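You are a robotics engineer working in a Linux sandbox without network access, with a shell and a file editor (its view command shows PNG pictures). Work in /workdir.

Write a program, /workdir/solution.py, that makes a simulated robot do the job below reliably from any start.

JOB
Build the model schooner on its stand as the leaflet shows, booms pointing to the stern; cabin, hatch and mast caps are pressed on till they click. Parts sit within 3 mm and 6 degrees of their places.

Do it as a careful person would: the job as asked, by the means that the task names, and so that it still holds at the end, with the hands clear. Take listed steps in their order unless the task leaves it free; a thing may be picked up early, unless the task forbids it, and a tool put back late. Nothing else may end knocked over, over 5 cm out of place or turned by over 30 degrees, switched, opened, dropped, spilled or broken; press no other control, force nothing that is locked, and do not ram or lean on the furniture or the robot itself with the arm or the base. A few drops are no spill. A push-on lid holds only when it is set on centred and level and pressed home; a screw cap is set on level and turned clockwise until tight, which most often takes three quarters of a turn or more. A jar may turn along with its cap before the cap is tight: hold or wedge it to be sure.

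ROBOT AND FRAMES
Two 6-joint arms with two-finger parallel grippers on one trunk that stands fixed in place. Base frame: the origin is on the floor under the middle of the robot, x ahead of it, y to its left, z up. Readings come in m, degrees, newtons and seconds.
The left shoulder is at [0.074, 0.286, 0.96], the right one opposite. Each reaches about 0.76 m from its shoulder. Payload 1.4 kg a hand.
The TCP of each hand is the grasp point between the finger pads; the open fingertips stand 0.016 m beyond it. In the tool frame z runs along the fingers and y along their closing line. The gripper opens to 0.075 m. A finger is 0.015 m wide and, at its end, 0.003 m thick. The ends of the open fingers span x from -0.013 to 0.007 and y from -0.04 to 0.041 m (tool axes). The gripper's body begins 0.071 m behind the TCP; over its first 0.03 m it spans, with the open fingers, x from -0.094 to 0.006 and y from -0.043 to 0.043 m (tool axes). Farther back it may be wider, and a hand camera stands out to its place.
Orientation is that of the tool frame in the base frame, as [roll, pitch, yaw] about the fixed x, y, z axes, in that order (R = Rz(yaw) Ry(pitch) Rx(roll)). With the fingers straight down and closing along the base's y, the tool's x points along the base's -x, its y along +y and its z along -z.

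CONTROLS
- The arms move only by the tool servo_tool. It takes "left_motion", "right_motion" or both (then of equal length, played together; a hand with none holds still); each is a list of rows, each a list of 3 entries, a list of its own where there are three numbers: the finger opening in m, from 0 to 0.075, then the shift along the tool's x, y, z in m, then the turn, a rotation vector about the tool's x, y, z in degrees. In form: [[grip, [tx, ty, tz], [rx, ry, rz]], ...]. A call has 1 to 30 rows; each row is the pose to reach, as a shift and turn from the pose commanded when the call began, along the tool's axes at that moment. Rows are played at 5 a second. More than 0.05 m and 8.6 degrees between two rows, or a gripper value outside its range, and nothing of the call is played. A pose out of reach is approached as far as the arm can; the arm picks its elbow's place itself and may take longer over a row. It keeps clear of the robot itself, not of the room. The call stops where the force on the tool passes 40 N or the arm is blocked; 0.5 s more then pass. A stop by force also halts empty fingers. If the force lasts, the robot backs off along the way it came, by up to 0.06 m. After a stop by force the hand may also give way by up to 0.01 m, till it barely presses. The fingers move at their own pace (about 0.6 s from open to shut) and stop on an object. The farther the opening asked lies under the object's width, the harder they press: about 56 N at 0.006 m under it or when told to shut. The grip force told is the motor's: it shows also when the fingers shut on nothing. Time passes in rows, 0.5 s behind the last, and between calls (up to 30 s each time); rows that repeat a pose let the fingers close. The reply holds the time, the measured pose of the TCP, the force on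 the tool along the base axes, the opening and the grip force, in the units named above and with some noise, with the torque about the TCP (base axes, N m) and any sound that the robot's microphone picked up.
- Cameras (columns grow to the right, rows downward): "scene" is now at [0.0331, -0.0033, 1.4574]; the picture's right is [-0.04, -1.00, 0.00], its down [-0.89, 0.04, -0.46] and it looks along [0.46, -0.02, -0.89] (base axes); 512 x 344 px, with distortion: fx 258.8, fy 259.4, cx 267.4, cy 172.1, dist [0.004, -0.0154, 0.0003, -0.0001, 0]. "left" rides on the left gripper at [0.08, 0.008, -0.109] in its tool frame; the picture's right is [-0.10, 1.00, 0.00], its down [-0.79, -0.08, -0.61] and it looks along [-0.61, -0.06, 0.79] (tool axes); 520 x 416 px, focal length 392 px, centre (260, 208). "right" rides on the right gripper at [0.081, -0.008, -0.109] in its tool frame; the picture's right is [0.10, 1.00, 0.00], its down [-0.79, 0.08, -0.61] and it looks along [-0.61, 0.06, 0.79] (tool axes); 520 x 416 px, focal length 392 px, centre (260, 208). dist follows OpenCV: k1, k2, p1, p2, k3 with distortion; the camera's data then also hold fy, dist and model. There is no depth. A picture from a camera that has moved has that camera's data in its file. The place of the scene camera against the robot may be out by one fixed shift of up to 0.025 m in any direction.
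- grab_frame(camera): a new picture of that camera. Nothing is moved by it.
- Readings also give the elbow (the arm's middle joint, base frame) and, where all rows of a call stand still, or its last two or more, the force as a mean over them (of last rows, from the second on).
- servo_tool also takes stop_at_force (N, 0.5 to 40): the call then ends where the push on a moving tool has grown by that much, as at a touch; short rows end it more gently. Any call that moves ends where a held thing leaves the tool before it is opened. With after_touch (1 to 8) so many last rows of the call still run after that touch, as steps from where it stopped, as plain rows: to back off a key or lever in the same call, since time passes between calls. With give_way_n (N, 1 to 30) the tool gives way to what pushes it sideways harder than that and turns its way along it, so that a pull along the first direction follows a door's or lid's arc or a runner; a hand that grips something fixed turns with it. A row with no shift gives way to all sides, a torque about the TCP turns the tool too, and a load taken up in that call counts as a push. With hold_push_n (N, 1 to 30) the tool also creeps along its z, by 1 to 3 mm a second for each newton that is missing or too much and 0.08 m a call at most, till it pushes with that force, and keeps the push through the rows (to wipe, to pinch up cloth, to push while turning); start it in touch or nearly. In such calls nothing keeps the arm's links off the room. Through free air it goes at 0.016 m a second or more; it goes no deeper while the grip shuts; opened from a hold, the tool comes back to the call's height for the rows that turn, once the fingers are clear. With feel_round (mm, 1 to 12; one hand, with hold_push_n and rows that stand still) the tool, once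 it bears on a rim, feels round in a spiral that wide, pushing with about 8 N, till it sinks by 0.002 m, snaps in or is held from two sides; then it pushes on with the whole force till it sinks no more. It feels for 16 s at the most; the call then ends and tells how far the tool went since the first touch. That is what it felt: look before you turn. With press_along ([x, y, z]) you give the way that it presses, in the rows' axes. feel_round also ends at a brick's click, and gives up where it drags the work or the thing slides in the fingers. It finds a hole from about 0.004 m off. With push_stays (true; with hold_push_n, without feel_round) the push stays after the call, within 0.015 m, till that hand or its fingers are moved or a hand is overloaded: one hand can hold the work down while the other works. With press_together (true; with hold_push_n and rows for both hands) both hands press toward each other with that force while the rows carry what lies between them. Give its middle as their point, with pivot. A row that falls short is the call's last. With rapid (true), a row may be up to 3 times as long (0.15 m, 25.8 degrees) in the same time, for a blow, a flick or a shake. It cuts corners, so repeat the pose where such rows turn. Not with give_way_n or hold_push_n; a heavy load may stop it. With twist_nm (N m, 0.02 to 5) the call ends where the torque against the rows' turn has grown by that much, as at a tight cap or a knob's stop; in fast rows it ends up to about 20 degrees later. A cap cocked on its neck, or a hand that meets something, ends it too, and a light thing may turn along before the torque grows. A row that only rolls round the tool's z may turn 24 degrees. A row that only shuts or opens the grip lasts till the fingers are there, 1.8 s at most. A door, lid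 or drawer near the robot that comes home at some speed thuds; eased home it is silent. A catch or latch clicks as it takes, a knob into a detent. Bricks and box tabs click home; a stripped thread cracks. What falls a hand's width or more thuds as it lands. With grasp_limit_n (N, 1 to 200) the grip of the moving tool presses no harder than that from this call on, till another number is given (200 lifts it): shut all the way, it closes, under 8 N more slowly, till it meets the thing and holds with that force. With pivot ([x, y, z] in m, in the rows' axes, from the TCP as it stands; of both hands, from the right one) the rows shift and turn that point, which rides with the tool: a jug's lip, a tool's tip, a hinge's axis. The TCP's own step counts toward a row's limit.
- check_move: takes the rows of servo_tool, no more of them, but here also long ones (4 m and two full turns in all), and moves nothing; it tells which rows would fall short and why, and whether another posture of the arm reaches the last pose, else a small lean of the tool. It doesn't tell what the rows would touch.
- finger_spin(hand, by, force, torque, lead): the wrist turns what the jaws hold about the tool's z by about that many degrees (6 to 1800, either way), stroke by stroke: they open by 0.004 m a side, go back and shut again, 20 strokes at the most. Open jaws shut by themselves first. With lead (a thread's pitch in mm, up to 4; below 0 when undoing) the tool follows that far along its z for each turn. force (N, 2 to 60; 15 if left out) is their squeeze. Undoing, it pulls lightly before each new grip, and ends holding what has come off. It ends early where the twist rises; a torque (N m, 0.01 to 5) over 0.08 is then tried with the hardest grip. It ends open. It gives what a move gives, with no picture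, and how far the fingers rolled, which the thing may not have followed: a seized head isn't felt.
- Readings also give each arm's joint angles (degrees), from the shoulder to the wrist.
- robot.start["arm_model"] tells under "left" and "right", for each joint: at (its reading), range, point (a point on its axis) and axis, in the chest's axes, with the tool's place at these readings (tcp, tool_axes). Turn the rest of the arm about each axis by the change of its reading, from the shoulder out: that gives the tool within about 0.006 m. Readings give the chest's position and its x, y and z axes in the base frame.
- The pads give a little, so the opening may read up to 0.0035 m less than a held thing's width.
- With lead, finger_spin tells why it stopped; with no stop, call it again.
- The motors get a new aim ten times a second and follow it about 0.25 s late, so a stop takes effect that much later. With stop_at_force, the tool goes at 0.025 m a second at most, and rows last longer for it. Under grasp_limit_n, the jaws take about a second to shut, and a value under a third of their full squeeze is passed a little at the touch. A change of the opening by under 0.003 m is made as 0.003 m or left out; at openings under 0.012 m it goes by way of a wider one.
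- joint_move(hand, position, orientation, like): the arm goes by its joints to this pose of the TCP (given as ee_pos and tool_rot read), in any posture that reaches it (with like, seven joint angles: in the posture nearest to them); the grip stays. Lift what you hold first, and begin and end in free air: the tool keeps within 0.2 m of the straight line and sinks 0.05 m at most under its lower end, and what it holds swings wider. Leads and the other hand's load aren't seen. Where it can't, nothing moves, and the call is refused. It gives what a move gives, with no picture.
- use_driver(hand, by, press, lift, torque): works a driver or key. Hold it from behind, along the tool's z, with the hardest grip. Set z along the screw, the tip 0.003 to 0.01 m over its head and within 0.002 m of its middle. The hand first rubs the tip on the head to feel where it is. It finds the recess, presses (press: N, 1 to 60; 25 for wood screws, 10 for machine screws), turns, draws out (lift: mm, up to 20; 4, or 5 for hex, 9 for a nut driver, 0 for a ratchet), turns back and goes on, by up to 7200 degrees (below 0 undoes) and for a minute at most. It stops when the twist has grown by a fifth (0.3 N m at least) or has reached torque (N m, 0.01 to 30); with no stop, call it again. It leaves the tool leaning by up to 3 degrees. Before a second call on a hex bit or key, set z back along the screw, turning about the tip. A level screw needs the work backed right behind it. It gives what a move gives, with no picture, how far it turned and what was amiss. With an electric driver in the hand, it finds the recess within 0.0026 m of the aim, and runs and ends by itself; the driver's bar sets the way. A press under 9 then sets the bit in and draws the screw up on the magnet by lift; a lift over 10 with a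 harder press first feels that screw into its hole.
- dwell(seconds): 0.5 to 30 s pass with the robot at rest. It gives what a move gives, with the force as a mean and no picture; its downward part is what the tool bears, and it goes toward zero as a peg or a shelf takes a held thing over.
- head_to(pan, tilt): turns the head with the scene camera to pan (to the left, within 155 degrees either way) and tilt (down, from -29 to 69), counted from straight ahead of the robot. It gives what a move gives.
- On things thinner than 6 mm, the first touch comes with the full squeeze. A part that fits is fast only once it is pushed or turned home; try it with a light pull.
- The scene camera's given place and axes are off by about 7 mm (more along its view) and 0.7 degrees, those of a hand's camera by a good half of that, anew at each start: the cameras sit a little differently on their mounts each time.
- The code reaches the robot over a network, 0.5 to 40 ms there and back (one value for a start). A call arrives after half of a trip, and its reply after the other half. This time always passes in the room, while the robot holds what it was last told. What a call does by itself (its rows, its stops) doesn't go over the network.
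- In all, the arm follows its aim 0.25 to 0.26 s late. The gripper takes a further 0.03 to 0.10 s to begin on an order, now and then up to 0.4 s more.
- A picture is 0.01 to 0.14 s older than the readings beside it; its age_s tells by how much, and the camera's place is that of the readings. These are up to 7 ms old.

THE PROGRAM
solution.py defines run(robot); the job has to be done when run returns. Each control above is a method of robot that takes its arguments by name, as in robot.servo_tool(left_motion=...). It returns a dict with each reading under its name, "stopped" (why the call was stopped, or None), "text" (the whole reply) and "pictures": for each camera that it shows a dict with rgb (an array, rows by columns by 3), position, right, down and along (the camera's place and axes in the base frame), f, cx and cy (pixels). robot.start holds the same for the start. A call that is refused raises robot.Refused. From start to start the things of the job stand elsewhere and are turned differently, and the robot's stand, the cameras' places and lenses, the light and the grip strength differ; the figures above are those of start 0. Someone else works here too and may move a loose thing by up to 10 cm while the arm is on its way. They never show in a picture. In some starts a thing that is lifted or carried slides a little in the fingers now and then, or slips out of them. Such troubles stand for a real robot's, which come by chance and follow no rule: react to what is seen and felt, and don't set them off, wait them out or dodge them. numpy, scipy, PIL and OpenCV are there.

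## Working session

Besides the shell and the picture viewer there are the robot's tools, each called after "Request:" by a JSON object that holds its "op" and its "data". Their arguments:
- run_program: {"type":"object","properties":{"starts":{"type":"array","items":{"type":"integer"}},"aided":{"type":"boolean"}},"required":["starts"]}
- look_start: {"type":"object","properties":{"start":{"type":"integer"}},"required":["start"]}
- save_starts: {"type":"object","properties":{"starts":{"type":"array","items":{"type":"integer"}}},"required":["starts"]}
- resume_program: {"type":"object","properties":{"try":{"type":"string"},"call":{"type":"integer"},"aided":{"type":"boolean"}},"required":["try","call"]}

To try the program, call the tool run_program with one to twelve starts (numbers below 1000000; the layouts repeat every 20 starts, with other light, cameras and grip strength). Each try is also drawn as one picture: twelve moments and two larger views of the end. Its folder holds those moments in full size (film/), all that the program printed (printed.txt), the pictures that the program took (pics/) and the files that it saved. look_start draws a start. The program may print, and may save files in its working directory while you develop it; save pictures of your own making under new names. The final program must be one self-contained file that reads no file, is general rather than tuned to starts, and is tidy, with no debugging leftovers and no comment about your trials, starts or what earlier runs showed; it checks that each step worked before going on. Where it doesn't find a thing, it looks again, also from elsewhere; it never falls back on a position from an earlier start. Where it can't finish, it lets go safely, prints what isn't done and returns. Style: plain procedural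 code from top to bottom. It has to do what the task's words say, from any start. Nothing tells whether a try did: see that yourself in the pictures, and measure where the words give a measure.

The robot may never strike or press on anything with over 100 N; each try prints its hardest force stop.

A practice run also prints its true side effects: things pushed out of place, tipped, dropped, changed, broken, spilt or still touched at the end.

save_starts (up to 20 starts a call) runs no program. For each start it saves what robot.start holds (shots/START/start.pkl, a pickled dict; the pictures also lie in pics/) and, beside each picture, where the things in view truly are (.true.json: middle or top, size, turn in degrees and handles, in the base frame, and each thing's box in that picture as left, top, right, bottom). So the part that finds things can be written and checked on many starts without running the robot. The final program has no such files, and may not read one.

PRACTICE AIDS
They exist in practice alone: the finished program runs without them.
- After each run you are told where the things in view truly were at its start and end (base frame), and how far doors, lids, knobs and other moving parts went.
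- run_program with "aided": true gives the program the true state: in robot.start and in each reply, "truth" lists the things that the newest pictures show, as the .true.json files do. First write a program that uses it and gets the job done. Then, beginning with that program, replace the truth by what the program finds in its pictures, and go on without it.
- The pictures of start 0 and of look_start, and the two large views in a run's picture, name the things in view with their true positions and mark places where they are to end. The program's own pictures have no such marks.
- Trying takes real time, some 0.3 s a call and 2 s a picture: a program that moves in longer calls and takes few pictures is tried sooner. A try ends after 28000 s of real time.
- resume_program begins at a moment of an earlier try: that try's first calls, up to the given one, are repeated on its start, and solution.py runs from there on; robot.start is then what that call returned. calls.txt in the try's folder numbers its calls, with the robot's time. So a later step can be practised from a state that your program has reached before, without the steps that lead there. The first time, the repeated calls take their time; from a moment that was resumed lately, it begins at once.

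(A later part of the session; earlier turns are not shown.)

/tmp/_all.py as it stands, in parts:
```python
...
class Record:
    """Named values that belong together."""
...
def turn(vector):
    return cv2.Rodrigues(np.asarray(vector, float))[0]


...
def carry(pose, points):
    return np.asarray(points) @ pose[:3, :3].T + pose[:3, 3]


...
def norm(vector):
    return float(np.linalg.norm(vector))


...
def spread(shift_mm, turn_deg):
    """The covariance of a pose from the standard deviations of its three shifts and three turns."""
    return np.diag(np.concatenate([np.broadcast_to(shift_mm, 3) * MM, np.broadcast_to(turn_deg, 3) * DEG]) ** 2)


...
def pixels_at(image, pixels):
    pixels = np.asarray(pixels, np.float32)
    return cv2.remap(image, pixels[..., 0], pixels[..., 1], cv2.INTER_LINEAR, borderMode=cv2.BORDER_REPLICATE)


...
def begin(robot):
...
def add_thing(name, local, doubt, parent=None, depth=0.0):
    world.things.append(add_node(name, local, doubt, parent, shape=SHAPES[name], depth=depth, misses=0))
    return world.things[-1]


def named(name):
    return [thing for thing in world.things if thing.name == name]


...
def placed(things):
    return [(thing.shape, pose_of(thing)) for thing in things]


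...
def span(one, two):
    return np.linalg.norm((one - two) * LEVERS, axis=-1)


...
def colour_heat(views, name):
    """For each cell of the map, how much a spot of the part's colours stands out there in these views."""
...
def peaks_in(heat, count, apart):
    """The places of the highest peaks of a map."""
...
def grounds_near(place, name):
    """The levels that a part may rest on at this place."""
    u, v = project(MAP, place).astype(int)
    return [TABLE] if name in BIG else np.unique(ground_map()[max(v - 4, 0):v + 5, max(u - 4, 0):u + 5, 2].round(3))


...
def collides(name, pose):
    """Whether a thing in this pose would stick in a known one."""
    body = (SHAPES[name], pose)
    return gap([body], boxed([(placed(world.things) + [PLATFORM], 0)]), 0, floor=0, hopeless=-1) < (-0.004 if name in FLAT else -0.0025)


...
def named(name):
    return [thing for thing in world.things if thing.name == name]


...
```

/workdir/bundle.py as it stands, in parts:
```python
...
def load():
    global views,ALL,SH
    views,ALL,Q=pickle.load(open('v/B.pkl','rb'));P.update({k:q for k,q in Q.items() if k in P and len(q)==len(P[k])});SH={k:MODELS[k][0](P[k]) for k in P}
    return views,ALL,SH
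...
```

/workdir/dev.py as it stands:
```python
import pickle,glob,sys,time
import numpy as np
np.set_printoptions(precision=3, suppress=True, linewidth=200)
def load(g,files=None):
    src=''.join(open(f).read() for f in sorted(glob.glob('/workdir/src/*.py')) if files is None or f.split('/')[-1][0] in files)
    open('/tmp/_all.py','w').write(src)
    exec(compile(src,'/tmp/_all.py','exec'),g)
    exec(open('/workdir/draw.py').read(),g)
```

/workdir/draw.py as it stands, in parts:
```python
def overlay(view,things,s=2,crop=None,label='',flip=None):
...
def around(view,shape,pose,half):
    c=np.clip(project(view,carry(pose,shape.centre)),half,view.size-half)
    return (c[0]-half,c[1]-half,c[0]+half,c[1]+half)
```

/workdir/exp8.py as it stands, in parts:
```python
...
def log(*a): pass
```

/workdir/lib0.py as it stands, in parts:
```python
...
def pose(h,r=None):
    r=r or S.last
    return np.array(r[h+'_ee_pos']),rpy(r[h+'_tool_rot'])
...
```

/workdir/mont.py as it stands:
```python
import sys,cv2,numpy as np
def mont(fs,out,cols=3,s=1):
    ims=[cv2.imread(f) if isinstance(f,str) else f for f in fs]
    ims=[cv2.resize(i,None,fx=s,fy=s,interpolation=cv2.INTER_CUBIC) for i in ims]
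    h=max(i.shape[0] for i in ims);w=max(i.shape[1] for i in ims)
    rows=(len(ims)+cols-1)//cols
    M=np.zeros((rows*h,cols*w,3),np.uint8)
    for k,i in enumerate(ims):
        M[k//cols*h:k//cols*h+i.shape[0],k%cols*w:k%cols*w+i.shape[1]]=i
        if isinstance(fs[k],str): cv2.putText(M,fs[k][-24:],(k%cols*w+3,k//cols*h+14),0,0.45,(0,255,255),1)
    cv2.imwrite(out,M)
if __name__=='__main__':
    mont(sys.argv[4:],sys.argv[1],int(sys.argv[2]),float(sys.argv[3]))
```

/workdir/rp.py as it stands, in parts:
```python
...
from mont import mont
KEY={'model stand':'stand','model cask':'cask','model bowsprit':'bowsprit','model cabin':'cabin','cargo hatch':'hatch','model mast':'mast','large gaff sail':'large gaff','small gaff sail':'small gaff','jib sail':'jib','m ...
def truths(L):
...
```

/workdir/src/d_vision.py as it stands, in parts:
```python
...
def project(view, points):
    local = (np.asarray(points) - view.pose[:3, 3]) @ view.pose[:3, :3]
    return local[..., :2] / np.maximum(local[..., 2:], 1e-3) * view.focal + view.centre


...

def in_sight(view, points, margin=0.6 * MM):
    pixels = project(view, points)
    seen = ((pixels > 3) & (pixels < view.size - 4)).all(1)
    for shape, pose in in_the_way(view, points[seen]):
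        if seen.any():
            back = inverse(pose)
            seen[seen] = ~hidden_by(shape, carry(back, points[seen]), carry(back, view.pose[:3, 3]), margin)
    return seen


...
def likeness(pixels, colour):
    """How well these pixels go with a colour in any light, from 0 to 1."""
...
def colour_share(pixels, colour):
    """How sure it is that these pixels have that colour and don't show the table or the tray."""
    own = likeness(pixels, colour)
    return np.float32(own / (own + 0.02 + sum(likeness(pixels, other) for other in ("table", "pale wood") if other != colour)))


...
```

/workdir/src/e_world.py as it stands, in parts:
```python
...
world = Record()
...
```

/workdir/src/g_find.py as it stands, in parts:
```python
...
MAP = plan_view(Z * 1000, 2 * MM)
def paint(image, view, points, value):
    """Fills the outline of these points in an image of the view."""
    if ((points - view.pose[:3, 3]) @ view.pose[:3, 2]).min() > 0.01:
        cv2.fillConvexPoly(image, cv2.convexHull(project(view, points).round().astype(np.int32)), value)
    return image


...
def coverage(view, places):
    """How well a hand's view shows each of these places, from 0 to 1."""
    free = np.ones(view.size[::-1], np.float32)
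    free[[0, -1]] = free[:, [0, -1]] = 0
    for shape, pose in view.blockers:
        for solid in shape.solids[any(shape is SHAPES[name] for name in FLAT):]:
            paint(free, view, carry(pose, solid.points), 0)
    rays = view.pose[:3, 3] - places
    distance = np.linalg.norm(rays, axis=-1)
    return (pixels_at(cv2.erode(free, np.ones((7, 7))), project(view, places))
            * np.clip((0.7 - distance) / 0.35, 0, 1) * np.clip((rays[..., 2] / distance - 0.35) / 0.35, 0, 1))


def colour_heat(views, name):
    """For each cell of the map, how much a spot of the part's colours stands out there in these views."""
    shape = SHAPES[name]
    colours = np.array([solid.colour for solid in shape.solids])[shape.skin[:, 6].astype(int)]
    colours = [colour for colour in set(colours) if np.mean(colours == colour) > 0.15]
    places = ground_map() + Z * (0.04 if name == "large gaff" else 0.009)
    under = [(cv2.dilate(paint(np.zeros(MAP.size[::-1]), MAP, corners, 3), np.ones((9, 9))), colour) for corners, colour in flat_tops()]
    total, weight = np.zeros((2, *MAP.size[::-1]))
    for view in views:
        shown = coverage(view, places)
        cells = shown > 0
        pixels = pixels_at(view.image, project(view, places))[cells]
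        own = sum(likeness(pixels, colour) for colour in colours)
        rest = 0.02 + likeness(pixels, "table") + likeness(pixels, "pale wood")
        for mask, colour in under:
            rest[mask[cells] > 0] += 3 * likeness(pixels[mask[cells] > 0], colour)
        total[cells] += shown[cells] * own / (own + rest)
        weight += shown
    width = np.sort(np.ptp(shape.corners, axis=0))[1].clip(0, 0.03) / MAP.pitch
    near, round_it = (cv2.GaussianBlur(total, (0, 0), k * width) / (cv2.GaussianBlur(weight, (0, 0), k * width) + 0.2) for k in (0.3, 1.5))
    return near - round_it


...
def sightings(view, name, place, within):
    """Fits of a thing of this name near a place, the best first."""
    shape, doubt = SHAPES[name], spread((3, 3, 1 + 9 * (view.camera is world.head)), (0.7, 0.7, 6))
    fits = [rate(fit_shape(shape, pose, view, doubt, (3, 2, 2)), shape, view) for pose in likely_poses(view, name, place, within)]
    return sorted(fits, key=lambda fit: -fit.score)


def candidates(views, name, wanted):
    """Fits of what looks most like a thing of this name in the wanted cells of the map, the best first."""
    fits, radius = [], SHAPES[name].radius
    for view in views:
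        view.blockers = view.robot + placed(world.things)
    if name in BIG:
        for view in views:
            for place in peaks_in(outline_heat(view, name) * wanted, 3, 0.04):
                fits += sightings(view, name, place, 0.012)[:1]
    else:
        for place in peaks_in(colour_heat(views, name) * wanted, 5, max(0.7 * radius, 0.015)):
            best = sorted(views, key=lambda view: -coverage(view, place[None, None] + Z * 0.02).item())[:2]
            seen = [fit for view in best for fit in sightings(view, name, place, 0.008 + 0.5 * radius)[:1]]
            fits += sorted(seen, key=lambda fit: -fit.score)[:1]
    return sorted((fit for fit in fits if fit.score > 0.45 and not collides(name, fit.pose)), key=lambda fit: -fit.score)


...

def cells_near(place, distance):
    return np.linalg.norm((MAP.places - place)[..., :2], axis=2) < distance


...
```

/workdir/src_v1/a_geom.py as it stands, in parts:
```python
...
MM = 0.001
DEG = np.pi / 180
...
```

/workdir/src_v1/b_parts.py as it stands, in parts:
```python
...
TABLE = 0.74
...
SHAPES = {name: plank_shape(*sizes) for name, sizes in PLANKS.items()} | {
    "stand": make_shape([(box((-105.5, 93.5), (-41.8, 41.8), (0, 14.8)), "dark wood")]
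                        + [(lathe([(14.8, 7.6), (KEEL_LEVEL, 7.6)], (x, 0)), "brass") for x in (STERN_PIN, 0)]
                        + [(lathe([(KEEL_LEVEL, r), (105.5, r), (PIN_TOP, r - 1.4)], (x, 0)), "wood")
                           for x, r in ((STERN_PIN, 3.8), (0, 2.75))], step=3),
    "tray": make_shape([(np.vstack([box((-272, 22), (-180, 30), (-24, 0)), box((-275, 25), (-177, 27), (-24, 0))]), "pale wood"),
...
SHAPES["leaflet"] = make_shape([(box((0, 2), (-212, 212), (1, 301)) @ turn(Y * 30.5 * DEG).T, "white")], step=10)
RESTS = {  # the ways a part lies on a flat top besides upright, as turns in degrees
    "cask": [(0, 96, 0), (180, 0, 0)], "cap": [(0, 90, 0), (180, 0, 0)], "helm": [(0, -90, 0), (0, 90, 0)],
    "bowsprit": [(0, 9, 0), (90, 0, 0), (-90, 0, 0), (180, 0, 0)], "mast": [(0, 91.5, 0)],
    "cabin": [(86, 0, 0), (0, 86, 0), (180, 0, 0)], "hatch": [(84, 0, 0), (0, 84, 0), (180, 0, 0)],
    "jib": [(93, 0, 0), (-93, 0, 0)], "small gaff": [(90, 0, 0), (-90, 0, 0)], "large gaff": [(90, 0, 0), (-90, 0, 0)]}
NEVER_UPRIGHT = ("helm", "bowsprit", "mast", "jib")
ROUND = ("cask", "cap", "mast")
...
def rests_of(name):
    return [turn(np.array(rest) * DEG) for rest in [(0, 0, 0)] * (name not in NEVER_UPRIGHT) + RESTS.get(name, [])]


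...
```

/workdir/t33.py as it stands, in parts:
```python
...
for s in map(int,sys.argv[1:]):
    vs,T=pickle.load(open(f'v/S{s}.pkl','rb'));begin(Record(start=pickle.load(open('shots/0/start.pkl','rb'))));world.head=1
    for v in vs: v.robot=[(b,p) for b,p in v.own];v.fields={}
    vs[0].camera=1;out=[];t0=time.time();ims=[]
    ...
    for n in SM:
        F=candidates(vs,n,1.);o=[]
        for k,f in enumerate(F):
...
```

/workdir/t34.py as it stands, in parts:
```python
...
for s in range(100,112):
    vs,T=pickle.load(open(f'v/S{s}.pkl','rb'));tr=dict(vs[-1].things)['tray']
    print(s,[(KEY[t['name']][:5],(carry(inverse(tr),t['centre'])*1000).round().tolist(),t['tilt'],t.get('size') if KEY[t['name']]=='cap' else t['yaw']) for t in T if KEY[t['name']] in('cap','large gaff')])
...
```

View /workdir/v/a.png

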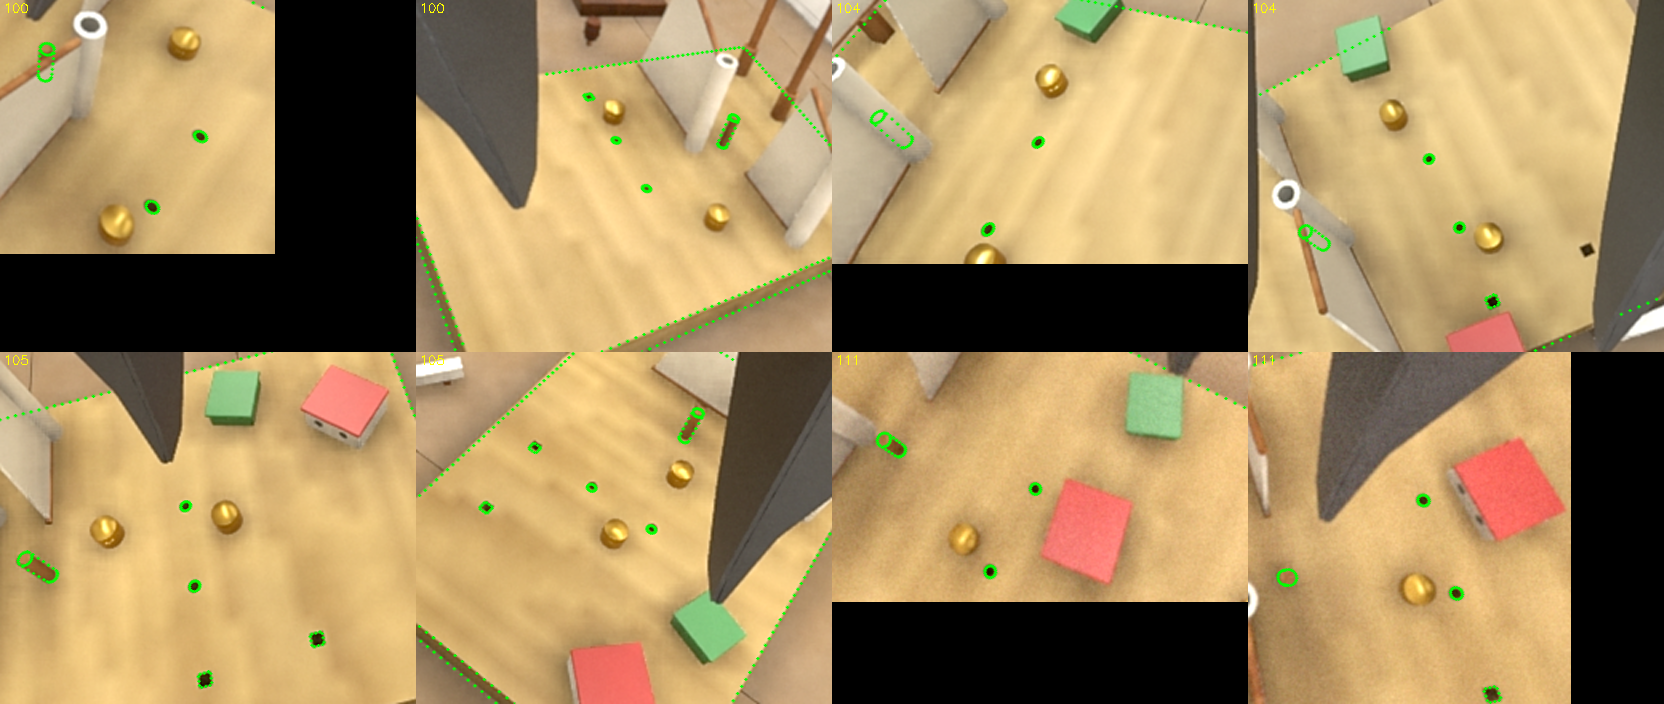

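```bash
cd /workdir; python - <<'E'
def sub(f,a,b,n=1):
    s=open(f).read();assert a in s,(f,a);open(f,'w').write(s.replace(a,b,n))
sub('src/d_vision.py','''def in_sight(view, points, margin=0.6 * MM):
    pixels = project(view, points)
    seen = ((pixels > 3) & (pixels < view.size - 4)).all(1)
''','''def in_sight(view, points):
    """Which points show in the view; lying on a blocker doesn't hide them."""
    pixels, rays = project(view, points), view.pose[:3, 3] - points
    seen = ((pixels > 3) & (pixels < view.size - 4)).all(1)
    points = points + rays * 2.2 * MM / np.linalg.norm(rays, axis=1, keepdims=True)
''')
sub('src/d_vision.py',"carry(back, view.pose[:3, 3]), margin)","carry(back, view.pose[:3, 3]), 0.5 * MM)")
sub('src/g_find.py','''    total, weight = np.zeros((2, *MAP.size[::-1]))
''','''    total, ground, weight = np.zeros((3, *MAP.size[::-1]), np.float32)
''')
sub('src/g_find.py','''        rest = 0.02 + likeness(pixels, "table") + likeness(pixels, "pale wood")
''','''        rest = likeness(pixels, "table") + likeness(pixels, "pale wood")
''')
sub('src/g_find.py','''        total[cells] += shown[cells] * own / (own + rest)
''','''        total[cells] += shown[cells] * own / (own + rest + 0.02)
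        ground[cells] += shown[cells] * rest / (own + rest + 0.02)
''')
sub('src/g_find.py','''    near, round_it = (cv2.GaussianBlur(total, (0, 0), k * width) / (cv2.GaussianBlur(weight, (0, 0), k * width) + 0.2) for k in (0.3, 1.5))
    return near - round_it
''','''    spot, round_it, on_table = (cv2.GaussianBlur(values, (0, 0), blur) / (cv2.GaussianBlur(weight, (0, 0), blur) + 0.3)
                                for values, blur in ((total, 0.3 * width), (total, 1.5 * width), (ground, 12)))
    return (spot - round_it) * np.clip(2 * on_table, 0.3, 1)
''')
sub('src/g_find.py','''5, max(0.7 * radius, 0.015)):
            best = sorted(views, key=lambda view: -coverage(view, place[None, None] + Z * 0.02).item())[:2]
            seen = [fit for view in best for fit in sightings(view, name, place, 0.008 + 0.5 * radius)[:1]]
            fits += sorted(seen, key=lambda fit: -fit.score)[:1]
''','''6, np.clip(1.3 * radius, 0.015, 0.03)):
            shown = {view: coverage(view, place[None, None] + Z * 0.02).item() for view in views}
            seen = [fit for view in sorted(views, key=shown.get)[-2:] if shown[view] > 0.3 * max(shown.values())
                    for fit in sightings(view, name, place, 0.008 + 0.5 * radius)[:1]]
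            if seen:
                fits.append(max(seen, key=lambda fit: fit.score))
                fits[-1].score = np.mean([fit.score for fit in seen]) - 0.1 * (len(seen) < 2)
''')
sub('src/g_find.py','''def cells_near(place, distance):
    return np.linalg.norm((MAP.places - place)[..., :2], axis=2) < distance
''','''def cells_near(things, distance):
    """The cells of the map within that distance of the area that these things span."""
    inside = paint(np.zeros(MAP.size[::-1], np.uint8), MAP, np.vstack([carry(pose, shape.corners) for shape, pose in placed(things)]), 1)
    return cv2.distanceTransform(1 - inside, cv2.DIST_L2, 5) * MAP.pitch <= distance
''')
sub('t33.py',"F=candidates(vs,n,1.)","F=candidates(vs,n,cells_near(named('tray'),.01) if n=='large gaff' else cells_near(world.things,.15))")
E
export OMP_NUM_THREADS=1 OPENBLAS_NUM_THREADS=1; python t33.py 100 101 102 103 104 105 > /tmp/a.txt 2>&1 & python t33.py 106 107 108 110 111 > /tmp/b.txt 2>&1; wait; cat /tmp/a.txt /tmp/b.txt; cat > t35.py <<'E'
from rp import *
vs,T=pickle.load(open(f'v/S108.pkl','rb'))
mont([np.ascontiguousarray(cv2.resize(v.rgb[::-1,::-1,::-1],None,fx=.7,fy=.7,interpolation=cv2.INTER_AREA)) for v in vs[3:13]],'v/a.png',5)
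E
python t35.py
```

```text
Traceback (most recent call last):
  File "/workdir/t33.py", line 11, in <module>
    F=candidates(vs,n,cells_near(named('tray'),.01) if n=='large gaff' else cells_near(world.things,.15));o=[]
  File "/tmp/_all.py", line 1403, in candidates
    shown = {view: coverage(view, place[None, None] + Z * 0.02).item() for view in views}
             ^^^^^^^^^^^^^^^^^^^^^^^^^^^^^^^^^^^^^^^^^^^^^^^^^^^^^^^^^
TypeError: unhashable type: 'types.SimpleNamespace'
Traceback (most recent call last):
  File "/workdir/t33.py", line 11, in <module>
    F=candidates(vs,n,cells_near(named('tray'),.01) if n=='large gaff' else cells_near(world.things,.15));o=[]
  File "/tmp/_all.py", line 1403, in candidates
    shown = {view: coverage(view, place[None, None] + Z * 0.02).item() for view in views}
             ^^^^^^^^^^^^^^^^^^^^^^^^^^^^^^^^^^^^^^^^^^^^^^^^^^^^^^^^^
TypeError: unhashable type: 'types.SimpleNamespace'
```

View /workdir/v/a.png

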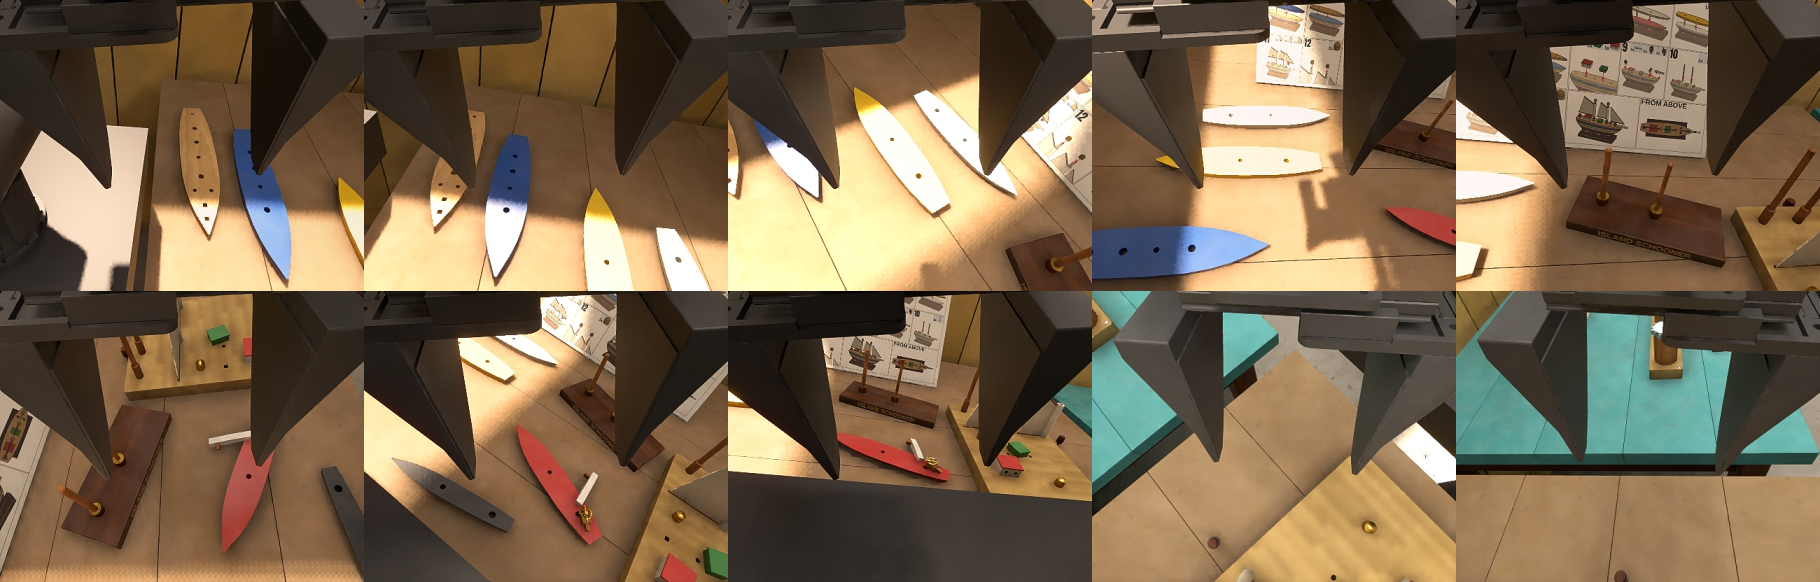

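```bash
cd /workdir; python - <<'E'
def sub(f,a,b,n=1):
    s=open(f).read();assert a in s,(f,a);open(f,'w').write(s.replace(a,b,n))
sub('src/d_vision.py','''    """How sure it is that these pixels have that colour and don't show the table or the tray."""
    own = likeness(pixels, colour)
    return np.float32(own / (own + 0.02 + sum(likeness(pixels, other) for other in ("table", "pale wood") if other != colour)))
''','''    """How sure it is that these pixels have that colour and don't show the table or the tray; sunlight may bleach any colour."""
    own = likeness(pixels, colour)
    share = own / (own + 0.02 + sum(likeness(pixels, other) for other in ("table", "pale wood") if other != colour))
    return np.float32(np.maximum(share, 0.6 * (pixels[..., :2].min(-1) > 240)))
''')
sub('t33.py',"    for v in vs: v.robot","    vs=[Record(**vars(v)) for v in vs]\n    for v in vs: v.robot")
E
export OMP_NUM_THREADS=1 OPENBLAS_NUM_THREADS=1; python t33.py 100 101 102 103 104 105 > /tmp/a.txt 2>&1 & python t33.py 106 107 108 110 111 > /tmp/b.txt 2>&1; wait; cat /tmp/a.txt /tmp/b.txt
```

```text
100 67 large[1] +0.98 +0.96 +0.87 +0.85 | cabin[0] ?0.77 ?0.58 ?0.55 | hatch[0] ?0.98 ?0.98 | bowsp[1] ?0.59 ?0.57 ?0.52 | cap[0] ?1.01 ?1.00 ?0.99 ?0.93 | cask[2] +0.93 +0.89 -hel0.51 | helm[1] +0.68 ?0.45
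101 62 large[1] +0.85 +0.83 +0.69 +0.59 | cabin[1] +0.95 ?0.51 | hatch[1] +0.87 +0.61 | bowsp[1] +0.93 +0.78 ?0.78 ?0.60 | cap[0] ?1.08 ?1.04 | cask[2] +0.86 +0.80 -hel0.48 | helm[1] +0.70 ?0.45
102 57 large[1] +1.01 +1.01 ?0.68 ?0.46 | cabin[1] +0.92 ?0.58 ?0.58 ?0.46 | hatch[0] ?0.91 | bowsp[1] ?0.60 ?0.57 ?0.53 ?0.49 | cap[0] ?1.12 ?1.01 ?0.48 ?0.47 | cask[2] +0.94 +0.90 ?0.54 -hel0.49 | helm[1] +0.56 ?0.48
103 61 large[1] +0.80 +0.80 +0.62 | cabin[1] +0.93 ?0.59 ?0.58 ?0.55 | hatch[0] ?0.91 | bowsp[1] +1.08 +1.02 ?0.89 ?0.87 | cap[0] ?1.07 ?1.02 | cask[2] +1.10 +0.72 -hel0.55 ?0.51 | helm[1] +0.69 ?0.63
104 65 large[1] +1.04 +0.98 +0.93 | cabin[1] +1.03 ?0.61 | hatch[1] +0.98 | bowsp[1] +0.89 +0.88 ?0.55 ?0.53 | cap[0] ?1.10 ?0.98 -hel0.49 | cask[2] +0.93 +0.92 ?0.53 ?0.51 | helm[1] +0.64
105 46 large[1] +0.79 +0.60 +0.56 +0.49 | cabin[1] +0.95 ?0.86 ?0.53 ?0.51 | hatch[1] +0.99 | bowsp[1] +1.14 +1.06 ?0.94 ?0.93 | cap[1] +1.11 ?1.10 ?0.47 ?0.46 | cask[2] +0.97 +0.92 ?0.48 | helm[1] +0.67 -cas0.50 ?0.46
106 71 large[1] ?0.56 +0.52 | cabin[1] ?0.52 ?0.51 | hatch[0] ?0.85 | bowsp[1] ?0.72 ?0.71 ?0.69 ?0.60 | cap[0] ?1.06 ?1.01 -hel0.77 -hel0.74 | cask[2] +0.98 +0.96 -hel0.55 | helm[1] +0.64 ?0.52 ?0.50 -cas0.49
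107 61 large[1] +0.95 +0.78 +0.76 +0.51 | cabin[1] +0.85 ?0.63 ?0.62 ?0.60 | hatch[0] ?0.94 | bowsp[1] ?1.04 +1.00 +1.00 ?0.97 | cap[0] ?1.13 ?1.10 ?1.00 -hel0.54 | cask[2] +1.06 -hel0.52 -hel0.51 | helm[1] +0.59
108 47 large[1] +0.49 | cabin[1] +0.87 ?0.56 ?0.52 ?0.49 | hatch[0] ?1.03 | bowsp[1] ?0.66 ?0.62 ?0.59 ?0.58 | cap[0] ?1.11 ?1.03 -hel0.68 ?0.47 | cask[2] +1.03 +0.99 ?0.49 -hel0.49 | helm[1] +0.69
110 54 large[1] +0.81 +0.78 +0.74 +0.61 | cabin[1] +0.90 ?0.67 ?0.58 ?0.48 | hatch[0] ?1.05 | bowsp[1] +0.87 +0.86 ?0.70 ?0.59 | cap[0] ?1.10 ?0.99 -hel0.70 | cask[2] +0.96 +0.91 ?0.50 -hel0.49 | helm[1] +0.73 ?0.45
111 66 large[1] +0.81 +0.80 +0.72 | cabin[1] +1.00 ?0.71 ?0.53 -bow0.49 | hatch[1] +0.98 ?0.46 | bowsp[1] +1.02 +0.93 ?0.59 ?0.57 | cap[1] +1.08 ?0.93 ?0.58 | cask[2] +1.05 +0.99 -hel0.62 | helm[1] +0.71 -cap0.45
```

```bash
cd /workdir; cat > t36.py <<'E'
from rp import *
SM=['large gaff','cabin','hatch','bowsprit','cap','cask','helm'];ims=[];cr=[]
for a in sys.argv[1:]:
    s,n=a.split(':');vs,T=pickle.load(open(f'v/S{s}.pkl','rb'));begin(Record(start=pickle.load(open('shots/0/start.pkl','rb'))));world.head=1
    vs=[Record(**vars(v),robot=v.own,fields={}) for v in vs];vs[0].camera=1
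    for m,p in vs[-1].things:
        if m not in SM or m=='large gaff'!=n: add_thing(m,p,spread(1,1))
    add_thing('leaflet',candidates(vs[:1],'leaflet',1.)[0].pose,spread(1,1));vs=vs[3:]
    for v in vs: v.blockers=v.robot+placed(world.things)
    h=colour_heat(vs,n)*cells_near(world.things,.15);im=cv2.applyColorMap(np.uint8(np.clip(h*500+40,0,255)),cv2.COLORMAP_INFERNO)
    for t in T:
        if KEY[t['name']]==n: cv2.circle(im,project(MAP,t['centre']).astype(int),22,(0,255,0))
    for b,p in placed(world.things): cv2.polylines(im,[cv2.convexHull(project(MAP,carry(p,b.corners)).astype(np.int32))],True,(150,150,150))
    for k,p in enumerate(peaks_in(h,6,.03)): cv2.putText(im,str(k),project(MAP,p).astype(int)+5,0,.5,(255,255,0))
    ims.append(cv2.putText(np.ascontiguousarray(np.rot90(im))[::1,::1].copy(),a,(5,15),0,.6,(255,255,255)));ims[-1]=cv2.resize(ims[-1],None,fx=.8,fy=.8)
mont(ims,'v/a.png',3)
E
export OMP_NUM_THREADS=1 OPENBLAS_NUM_THREADS=1; python t36.py 100:bowsprit 102:bowsprit 106:bowsprit 108:bowsprit 107:bowsprit 106:cabin
```

```text
(no output)
```

View /workdir/v/a.png

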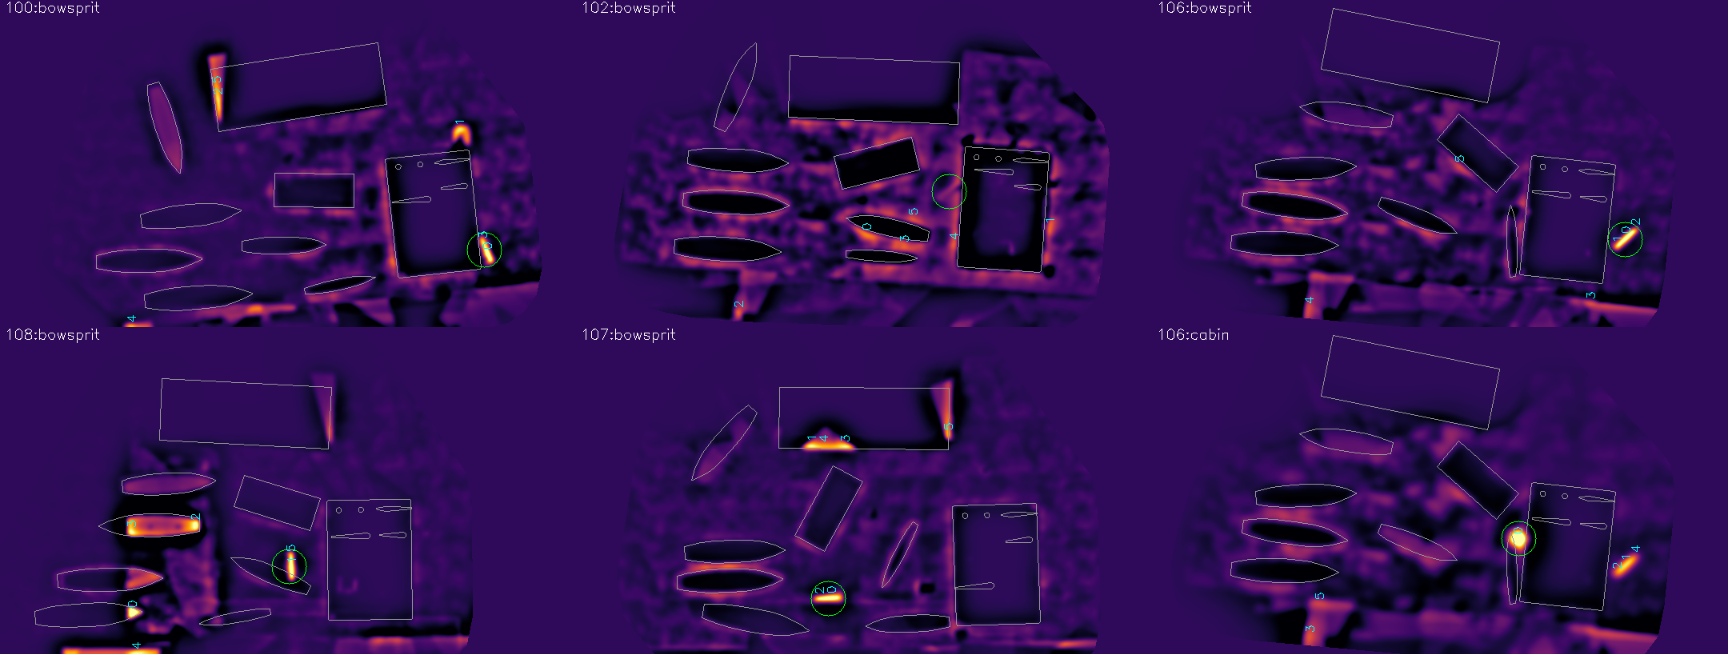

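```bash
cd /workdir; cat > t37.py <<'E'
from rp import *
SM=['large gaff','cabin','hatch','bowsprit','cap','cask','helm'];ims=[]
for a in sys.argv[1:]:
    s,n=a.split(':');vs,T=pickle.load(open(f'v/S{s}.pkl','rb'));begin(Record(start=pickle.load(open('shots/0/start.pkl','rb'))));world.head=1
    vs=[Record(**vars(v),robot=v.own,fields={}) for v in vs[3:]]
    for m,p in vs[-1].things:
        if m not in SM or m=='large gaff'!=n: add_thing(m,p,spread(1,1))
    for v in vs: v.blockers=v.robot+placed(world.things)
    c=np.array([t['centre'] for t in T if KEY[t['name']]==n][0]);place=c*(1,1,0)+Z*TABLE
    shown={v:coverage(v,place[None,None]+Z*.02).item() for v in vs}
    for v in sorted(vs,key=shown.get)[-2:]:
        F=sightings(v,n,place,.026);print(a,round(shown[v],2),[(round(f.score,2),collides(n,f.pose)) for f in F[:4]],grounds_near(place,n))
        if F: ims.append(overlay(v,[(SHAPES[n],F[0].pose)],1.8,around(v,SHAPES[n],F[0].pose,60),a))
mont(ims,'v/a.png',8)
G=np.array([(x,y,TABLE) for x in np.arange(.24,.6,.02) for y in np.arange(-.45,.45,.02)])
for s in range(100,112):
    vs,T=pickle.load(open(f'v/S{s}.pkl','rb'));o={}
    for v in vs:
        v.blockers=v.own+[(SHAPES[n],p) for n,p in v.things];P=G[in_sight(v,G)]
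        if len(P)>30:
            r,g,b=np.log(pixels_at(v.image,project(v,P)[None])[0]+12).T;o.setdefault(v.hand,[]).append(np.median([r-g,g-b,(r+g+b)/3],1))
    print(s,*[(h[0],np.mean(x,0).round(2).tolist(),np.std(x,0).round(2).tolist()) for h,x in o.items()])
E
export OMP_NUM_THREADS=1 OPENBLAS_NUM_THREADS=1; python t37.py 100:bowsprit 106:bowsprit 108:bowsprit 106:cabin
```

```text
100:bowsprit 1.0 [(np.float64(0.94), np.True_), (np.float64(0.87), False), (np.float64(0.86), False), (np.float64(0.85), False)] [0.74]
100:bowsprit 1.0 [(np.float64(0.9), False), (np.float64(0.85), False), (np.float64(0.81), False), (np.float64(0.81), np.True_)] [0.74]
106:bowsprit 0.95 [(np.float64(1.19), False), (np.float64(0.92), False), (np.float64(0.92), False), (np.float64(0.73), False)] [0.74]
106:bowsprit 1.0 [(np.float64(0.95), False), (np.float64(0.95), False), (np.float64(0.92), False), (np.float64(0.78), False)] [0.74]
108:bowsprit 0.85 [(np.float64(1.0), np.True_), (np.float64(0.89), np.True_), (np.float64(0.88), False), (np.float64(0.8), np.True_)] [0.74  0.752]
108:bowsprit 0.92 [(np.float64(0.93), np.True_), (np.float64(0.93), np.True_), (np.float64(0.93), np.True_), (np.float64(0.93), False)] [0.74  0.752]
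106:cabin 1.0 [(np.float64(0.91), np.True_), (np.float64(0.89), np.True_), (np.float64(0.88), np.True_), (np.float64(0.45), np.True_)] [0.74]
106:cabin 1.0 [(np.float64(0.79), np.True_), (np.float64(0.79), np.True_), (np.float64(0.75), np.True_), (np.float64(0.48), np.True_)] [0.74]
100 ('s', [0.20999999344348907, 0.30000001192092896, 4.550000190734863], [0.0, 0.0, 0.009999999776482582]) ('l', [0.25999999046325684, 0.3400000035762787, 4.650000095367432], [0.009999999776482582, 0.009999999776482582, 0.10000000149011612]) ('r', [0.20999999344348907, 0.27000001072883606, 4.769999980926514], [0.0, 0.0, 0.05000000074505806])
101 ('s', [0.23999999463558197, 0.3100000023841858, 4.889999866485596], [0.0, 0.0, 0.009999999776482582]) ('l', [0.2199999988079071, 0.3100000023841858, 4.920000076293945], [0.009999999776482582, 0.009999999776482582, 0.14000000059604645]) ('r', [0.23999999463558197, 0.3199999928474426, 4.829999923706055], [0.009999999776482582, 0.009999999776482582, 0.07999999821186066])
102 ('s', [0.1599999964237213, 0.23999999463558197, 4.869999885559082], [0.0, 0.0, 0.009999999776482582]) ('l', [0.18000000715255737, 0.3100000023841858, 4.809999942779541], [0.019999999552965164, 0.03999999910593033, 0.25]) ('r', [0.14000000059604645, 0.23000000417232513, 4.659999847412109], [0.0, 0.009999999776482582, 0.07000000029802322])
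103 ('s', [0.25, 0.3400000035762787, 4.769999980926514], [0.0, 0.0, 0.009999999776482582]) ('l', [0.23999999463558197, 0.33000001311302185, 4.840000152587891], [0.009999999776482582, 0.009999999776482582, 0.07000000029802322]) ('r', [0.25999999046325684, 0.36000001430511475, 4.730000019073486], [0.009999999776482582, 0.0, 0.11999999731779099])
104 ('s', [0.1899999976158142, 0.25, 4.860000133514404], [0.0, 0.0, 0.019999999552965164]) ('l', [0.17000000178813934, 0.2800000011920929, 4.849999904632568], [0.009999999776482582, 0.029999999329447746, 0.10999999940395355]) ('r', [0.1599999964237213, 0.23999999463558197, 4.710000038146973], [0.03999999910593033, 0.05000000074505806, 0.15000000596046448])
105 ('s', [0.1899999976158142, 0.2800000011920929, 4.630000114440918], [0.0, 0.0, 0.009999999776482582]) ('l', [0.23999999463558197, 0.3199999928474426, 4.619999885559082], [0.0, 0.0, 0.05999999865889549]) ('r', [0.2199999988079071, 0.30000001192092896, 4.630000114440918], [0.0, 0.009999999776482582, 0.03999999910593033])
106 ('s', [0.1899999976158142, 0.28999999165534973, 4.909999847412109], [0.0, 0.0, 0.009999999776482582]) ('l', [0.1899999976158142, 0.28999999165534973, 4.860000133514404], [0.009999999776482582, 0.009999999776482582, 0.10999999940395355]) ('r', [0.2199999988079071, 0.28999999165534973, 4.880000114440918], [0.0, 0.009999999776482582, 0.03999999910593033])
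107 ('s', [0.20999999344348907, 0.30000001192092896, 4.71999979019165], [0.0, 0.0, 0.0]) ('l', [0.20000000298023224, 0.3199999928474426, 4.869999885559082], [0.009999999776482582, 0.009999999776482582, 0.14000000059604645]) ('r', [0.20999999344348907, 0.3100000023841858, 4.809999942779541], [0.0, 0.009999999776482582, 0.07000000029802322])
108 ('s', [0.23000000417232513, 0.3199999928474426, 4.760000228881836], [0.0, 0.0, 0.0]) ('l', [0.2199999988079071, 0.3199999928474426, 4.96999979019165], [0.07000000029802322, 0.009999999776482582, 0.3199999928474426]) ('r', [0.2199999988079071, 0.3100000023841858, 4.869999885559082], [0.009999999776482582, 0.009999999776482582, 0.07000000029802322])
109 ('s', [0.23000000417232513, 0.3199999928474426, 4.579999923706055], [0.0, 0.0, 0.009999999776482582]) ('l', [0.2199999988079071, 0.2800000011920929, 4.739999771118164], [0.0, 0.0, 0.07999999821186066]) ('r', [0.25, 0.30000001192092896, 4.590000152587891], [0.019999999552965164, 0.019999999552965164, 0.18000000715255737])
110 ('s', [0.27000001072883606, 0.3400000035762787, 4.730000019073486], [0.0, 0.0, 0.009999999776482582]) ('l', [0.30000001192092896, 0.38999998569488525, 4.920000076293945], [0.009999999776482582, 0.019999999552965164, 0.12999999523162842]) ('r', [0.25, 0.3199999928474426, 4.829999923706055], [0.009999999776482582, 0.009999999776482582, 0.05999999865889549])
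111 ('s', [0.25999999046325684, 0.2800000011920929, 4.769999980926514], [0.0, 0.0, 0.029999999329447746]) ('l', [0.2800000011920929, 0.3199999928474426, 4.849999904632568], [0.009999999776482582, 0.009999999776482582, 0.05999999865889549]) ('r', [0.23999999463558197, 0.28999999165534973, 4.710000038146973], [0.009999999776482582, 0.0, 0.019999999552965164])
```

View /workdir/v/a.png

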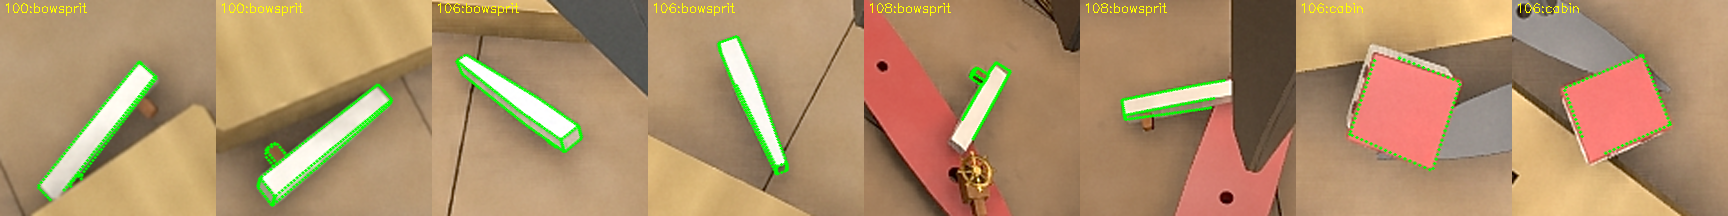

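```bash
cd /workdir; python - <<'E'
def sub(f,a,b,n=1):
    s=open(f).read();assert a in s,(f,a);open(f,'w').write(s.replace(a,b,n))
sub('src/g_find.py','''    """Fills the outline of these points in an image of the view."""
    if ((points - view.pose[:3, 3]) @ view.pose[:3, 2]).min() > 0.01:
''','''    """Fills the outline of these points in an image of the view."""
    points = points[(points - view.pose[:3, 3]) @ view.pose[:3, 2] > 0.015]
    if len(points):
''')
sub('src/g_find.py',"paint(free, view, carry(pose, solid.points), 0)","paint(free, view, carry(pose, solid.points if shape.solids[1:] else shape.cloud), 0)")
sub('src/b_parts.py','''RESTS = {  # the ways a part lies on a flat top besides upright, as turns in degrees
    "cask": [(0, 96, 0), (180, 0, 0)], "cap": [(0, 90, 0), (180, 0, 0)], "helm": [(0, -90, 0), (0, 90, 0)],
    "bowsprit": [(0, 9, 0), (90, 0, 0), (-90, 0, 0), (180, 0, 0)], "mast": [(0, 91.5, 0)],
    "cabin": [(86, 0, 0), (0, 86, 0), (180, 0, 0)], "hatch": [(84, 0, 0), (0, 84, 0), (180, 0, 0)],
    "jib": [(93, 0, 0), (-93, 0, 0)], "small gaff": [(90, 0, 0), (-90, 0, 0)], "large gaff": [(90, 0, 0), (-90, 0, 0)]}
''','''RESTS = {  # the ways a part lies on a flat top besides upright, as roll and pitch in degrees
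    "cask": [(0, 93), (180, 0)], "cap": [(0, 90)], "helm": [(0, -90), (0, 90)], "mast": [(0, 91.5)],
    "bowsprit": [(0, 9), (90, 3), (-90, 3), (180, 0)], "jib": [(93, 0), (-93, 0)],
    "cabin": [(86, 0), (0, 86), (180, 0)], "hatch": [(85, 0), (0, 85), (180, 0)],
    "small gaff": [(90, -4), (-90, -4)], "large gaff": [(90, -3), (-90, -3)]}
''')
sub('src/b_parts.py',"return [turn(np.array(rest) * DEG) for rest in [(0, 0, 0)] * (name not in NEVER_UPRIGHT) + RESTS.get(name, [])]",
"return [turn(Y * pitch * DEG) @ turn(X * roll * DEG) for roll, pitch in [(0, 0)] * (name not in NEVER_UPRIGHT) + RESTS.get(name, [])]")
sub('t36.py',"cells_near(world.things,.15)","(cells_near(named('tray'),.03) if 'gaff' in n else cells_near(world.things,.15))")
E
export OMP_NUM_THREADS=1 OPENBLAS_NUM_THREADS=1; python t36.py "106:large gaff" "108:large gaff" "105:large gaff"; cp v/a.png v/b.png; python t37.py "106:large gaff" "108:large gaff" | head -4; python -c "
import cv2;from mont import mont;mont([cv2.imread('v/b.png'),cv2.imread('v/a.png')],'v/a.png',1)"
```

```text
106:large gaff 0.88 [(np.float64(1.08), np.True_), (np.float64(1.0), np.True_), (np.float64(0.62), False), (np.float64(0.31), np.False_)] [0.764]
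106:large gaff 1.0 [(np.float64(1.11), np.True_), (np.float64(0.67), np.True_), (np.float64(0.58), np.True_), (np.float64(0.29), np.True_)] [0.764]
108:large gaff 0.88 [(np.float64(0.89), np.True_), (np.float64(0.85), np.True_), (np.float64(0.66), np.True_), (np.float64(0.43), np.False_)] [0.764]
108:large gaff 1.0 [(np.float64(0.95), np.True_), (np.float64(0.61), np.True_), (np.float64(0.57), np.True_), (np.float64(0.29), False)] [0.764]
```

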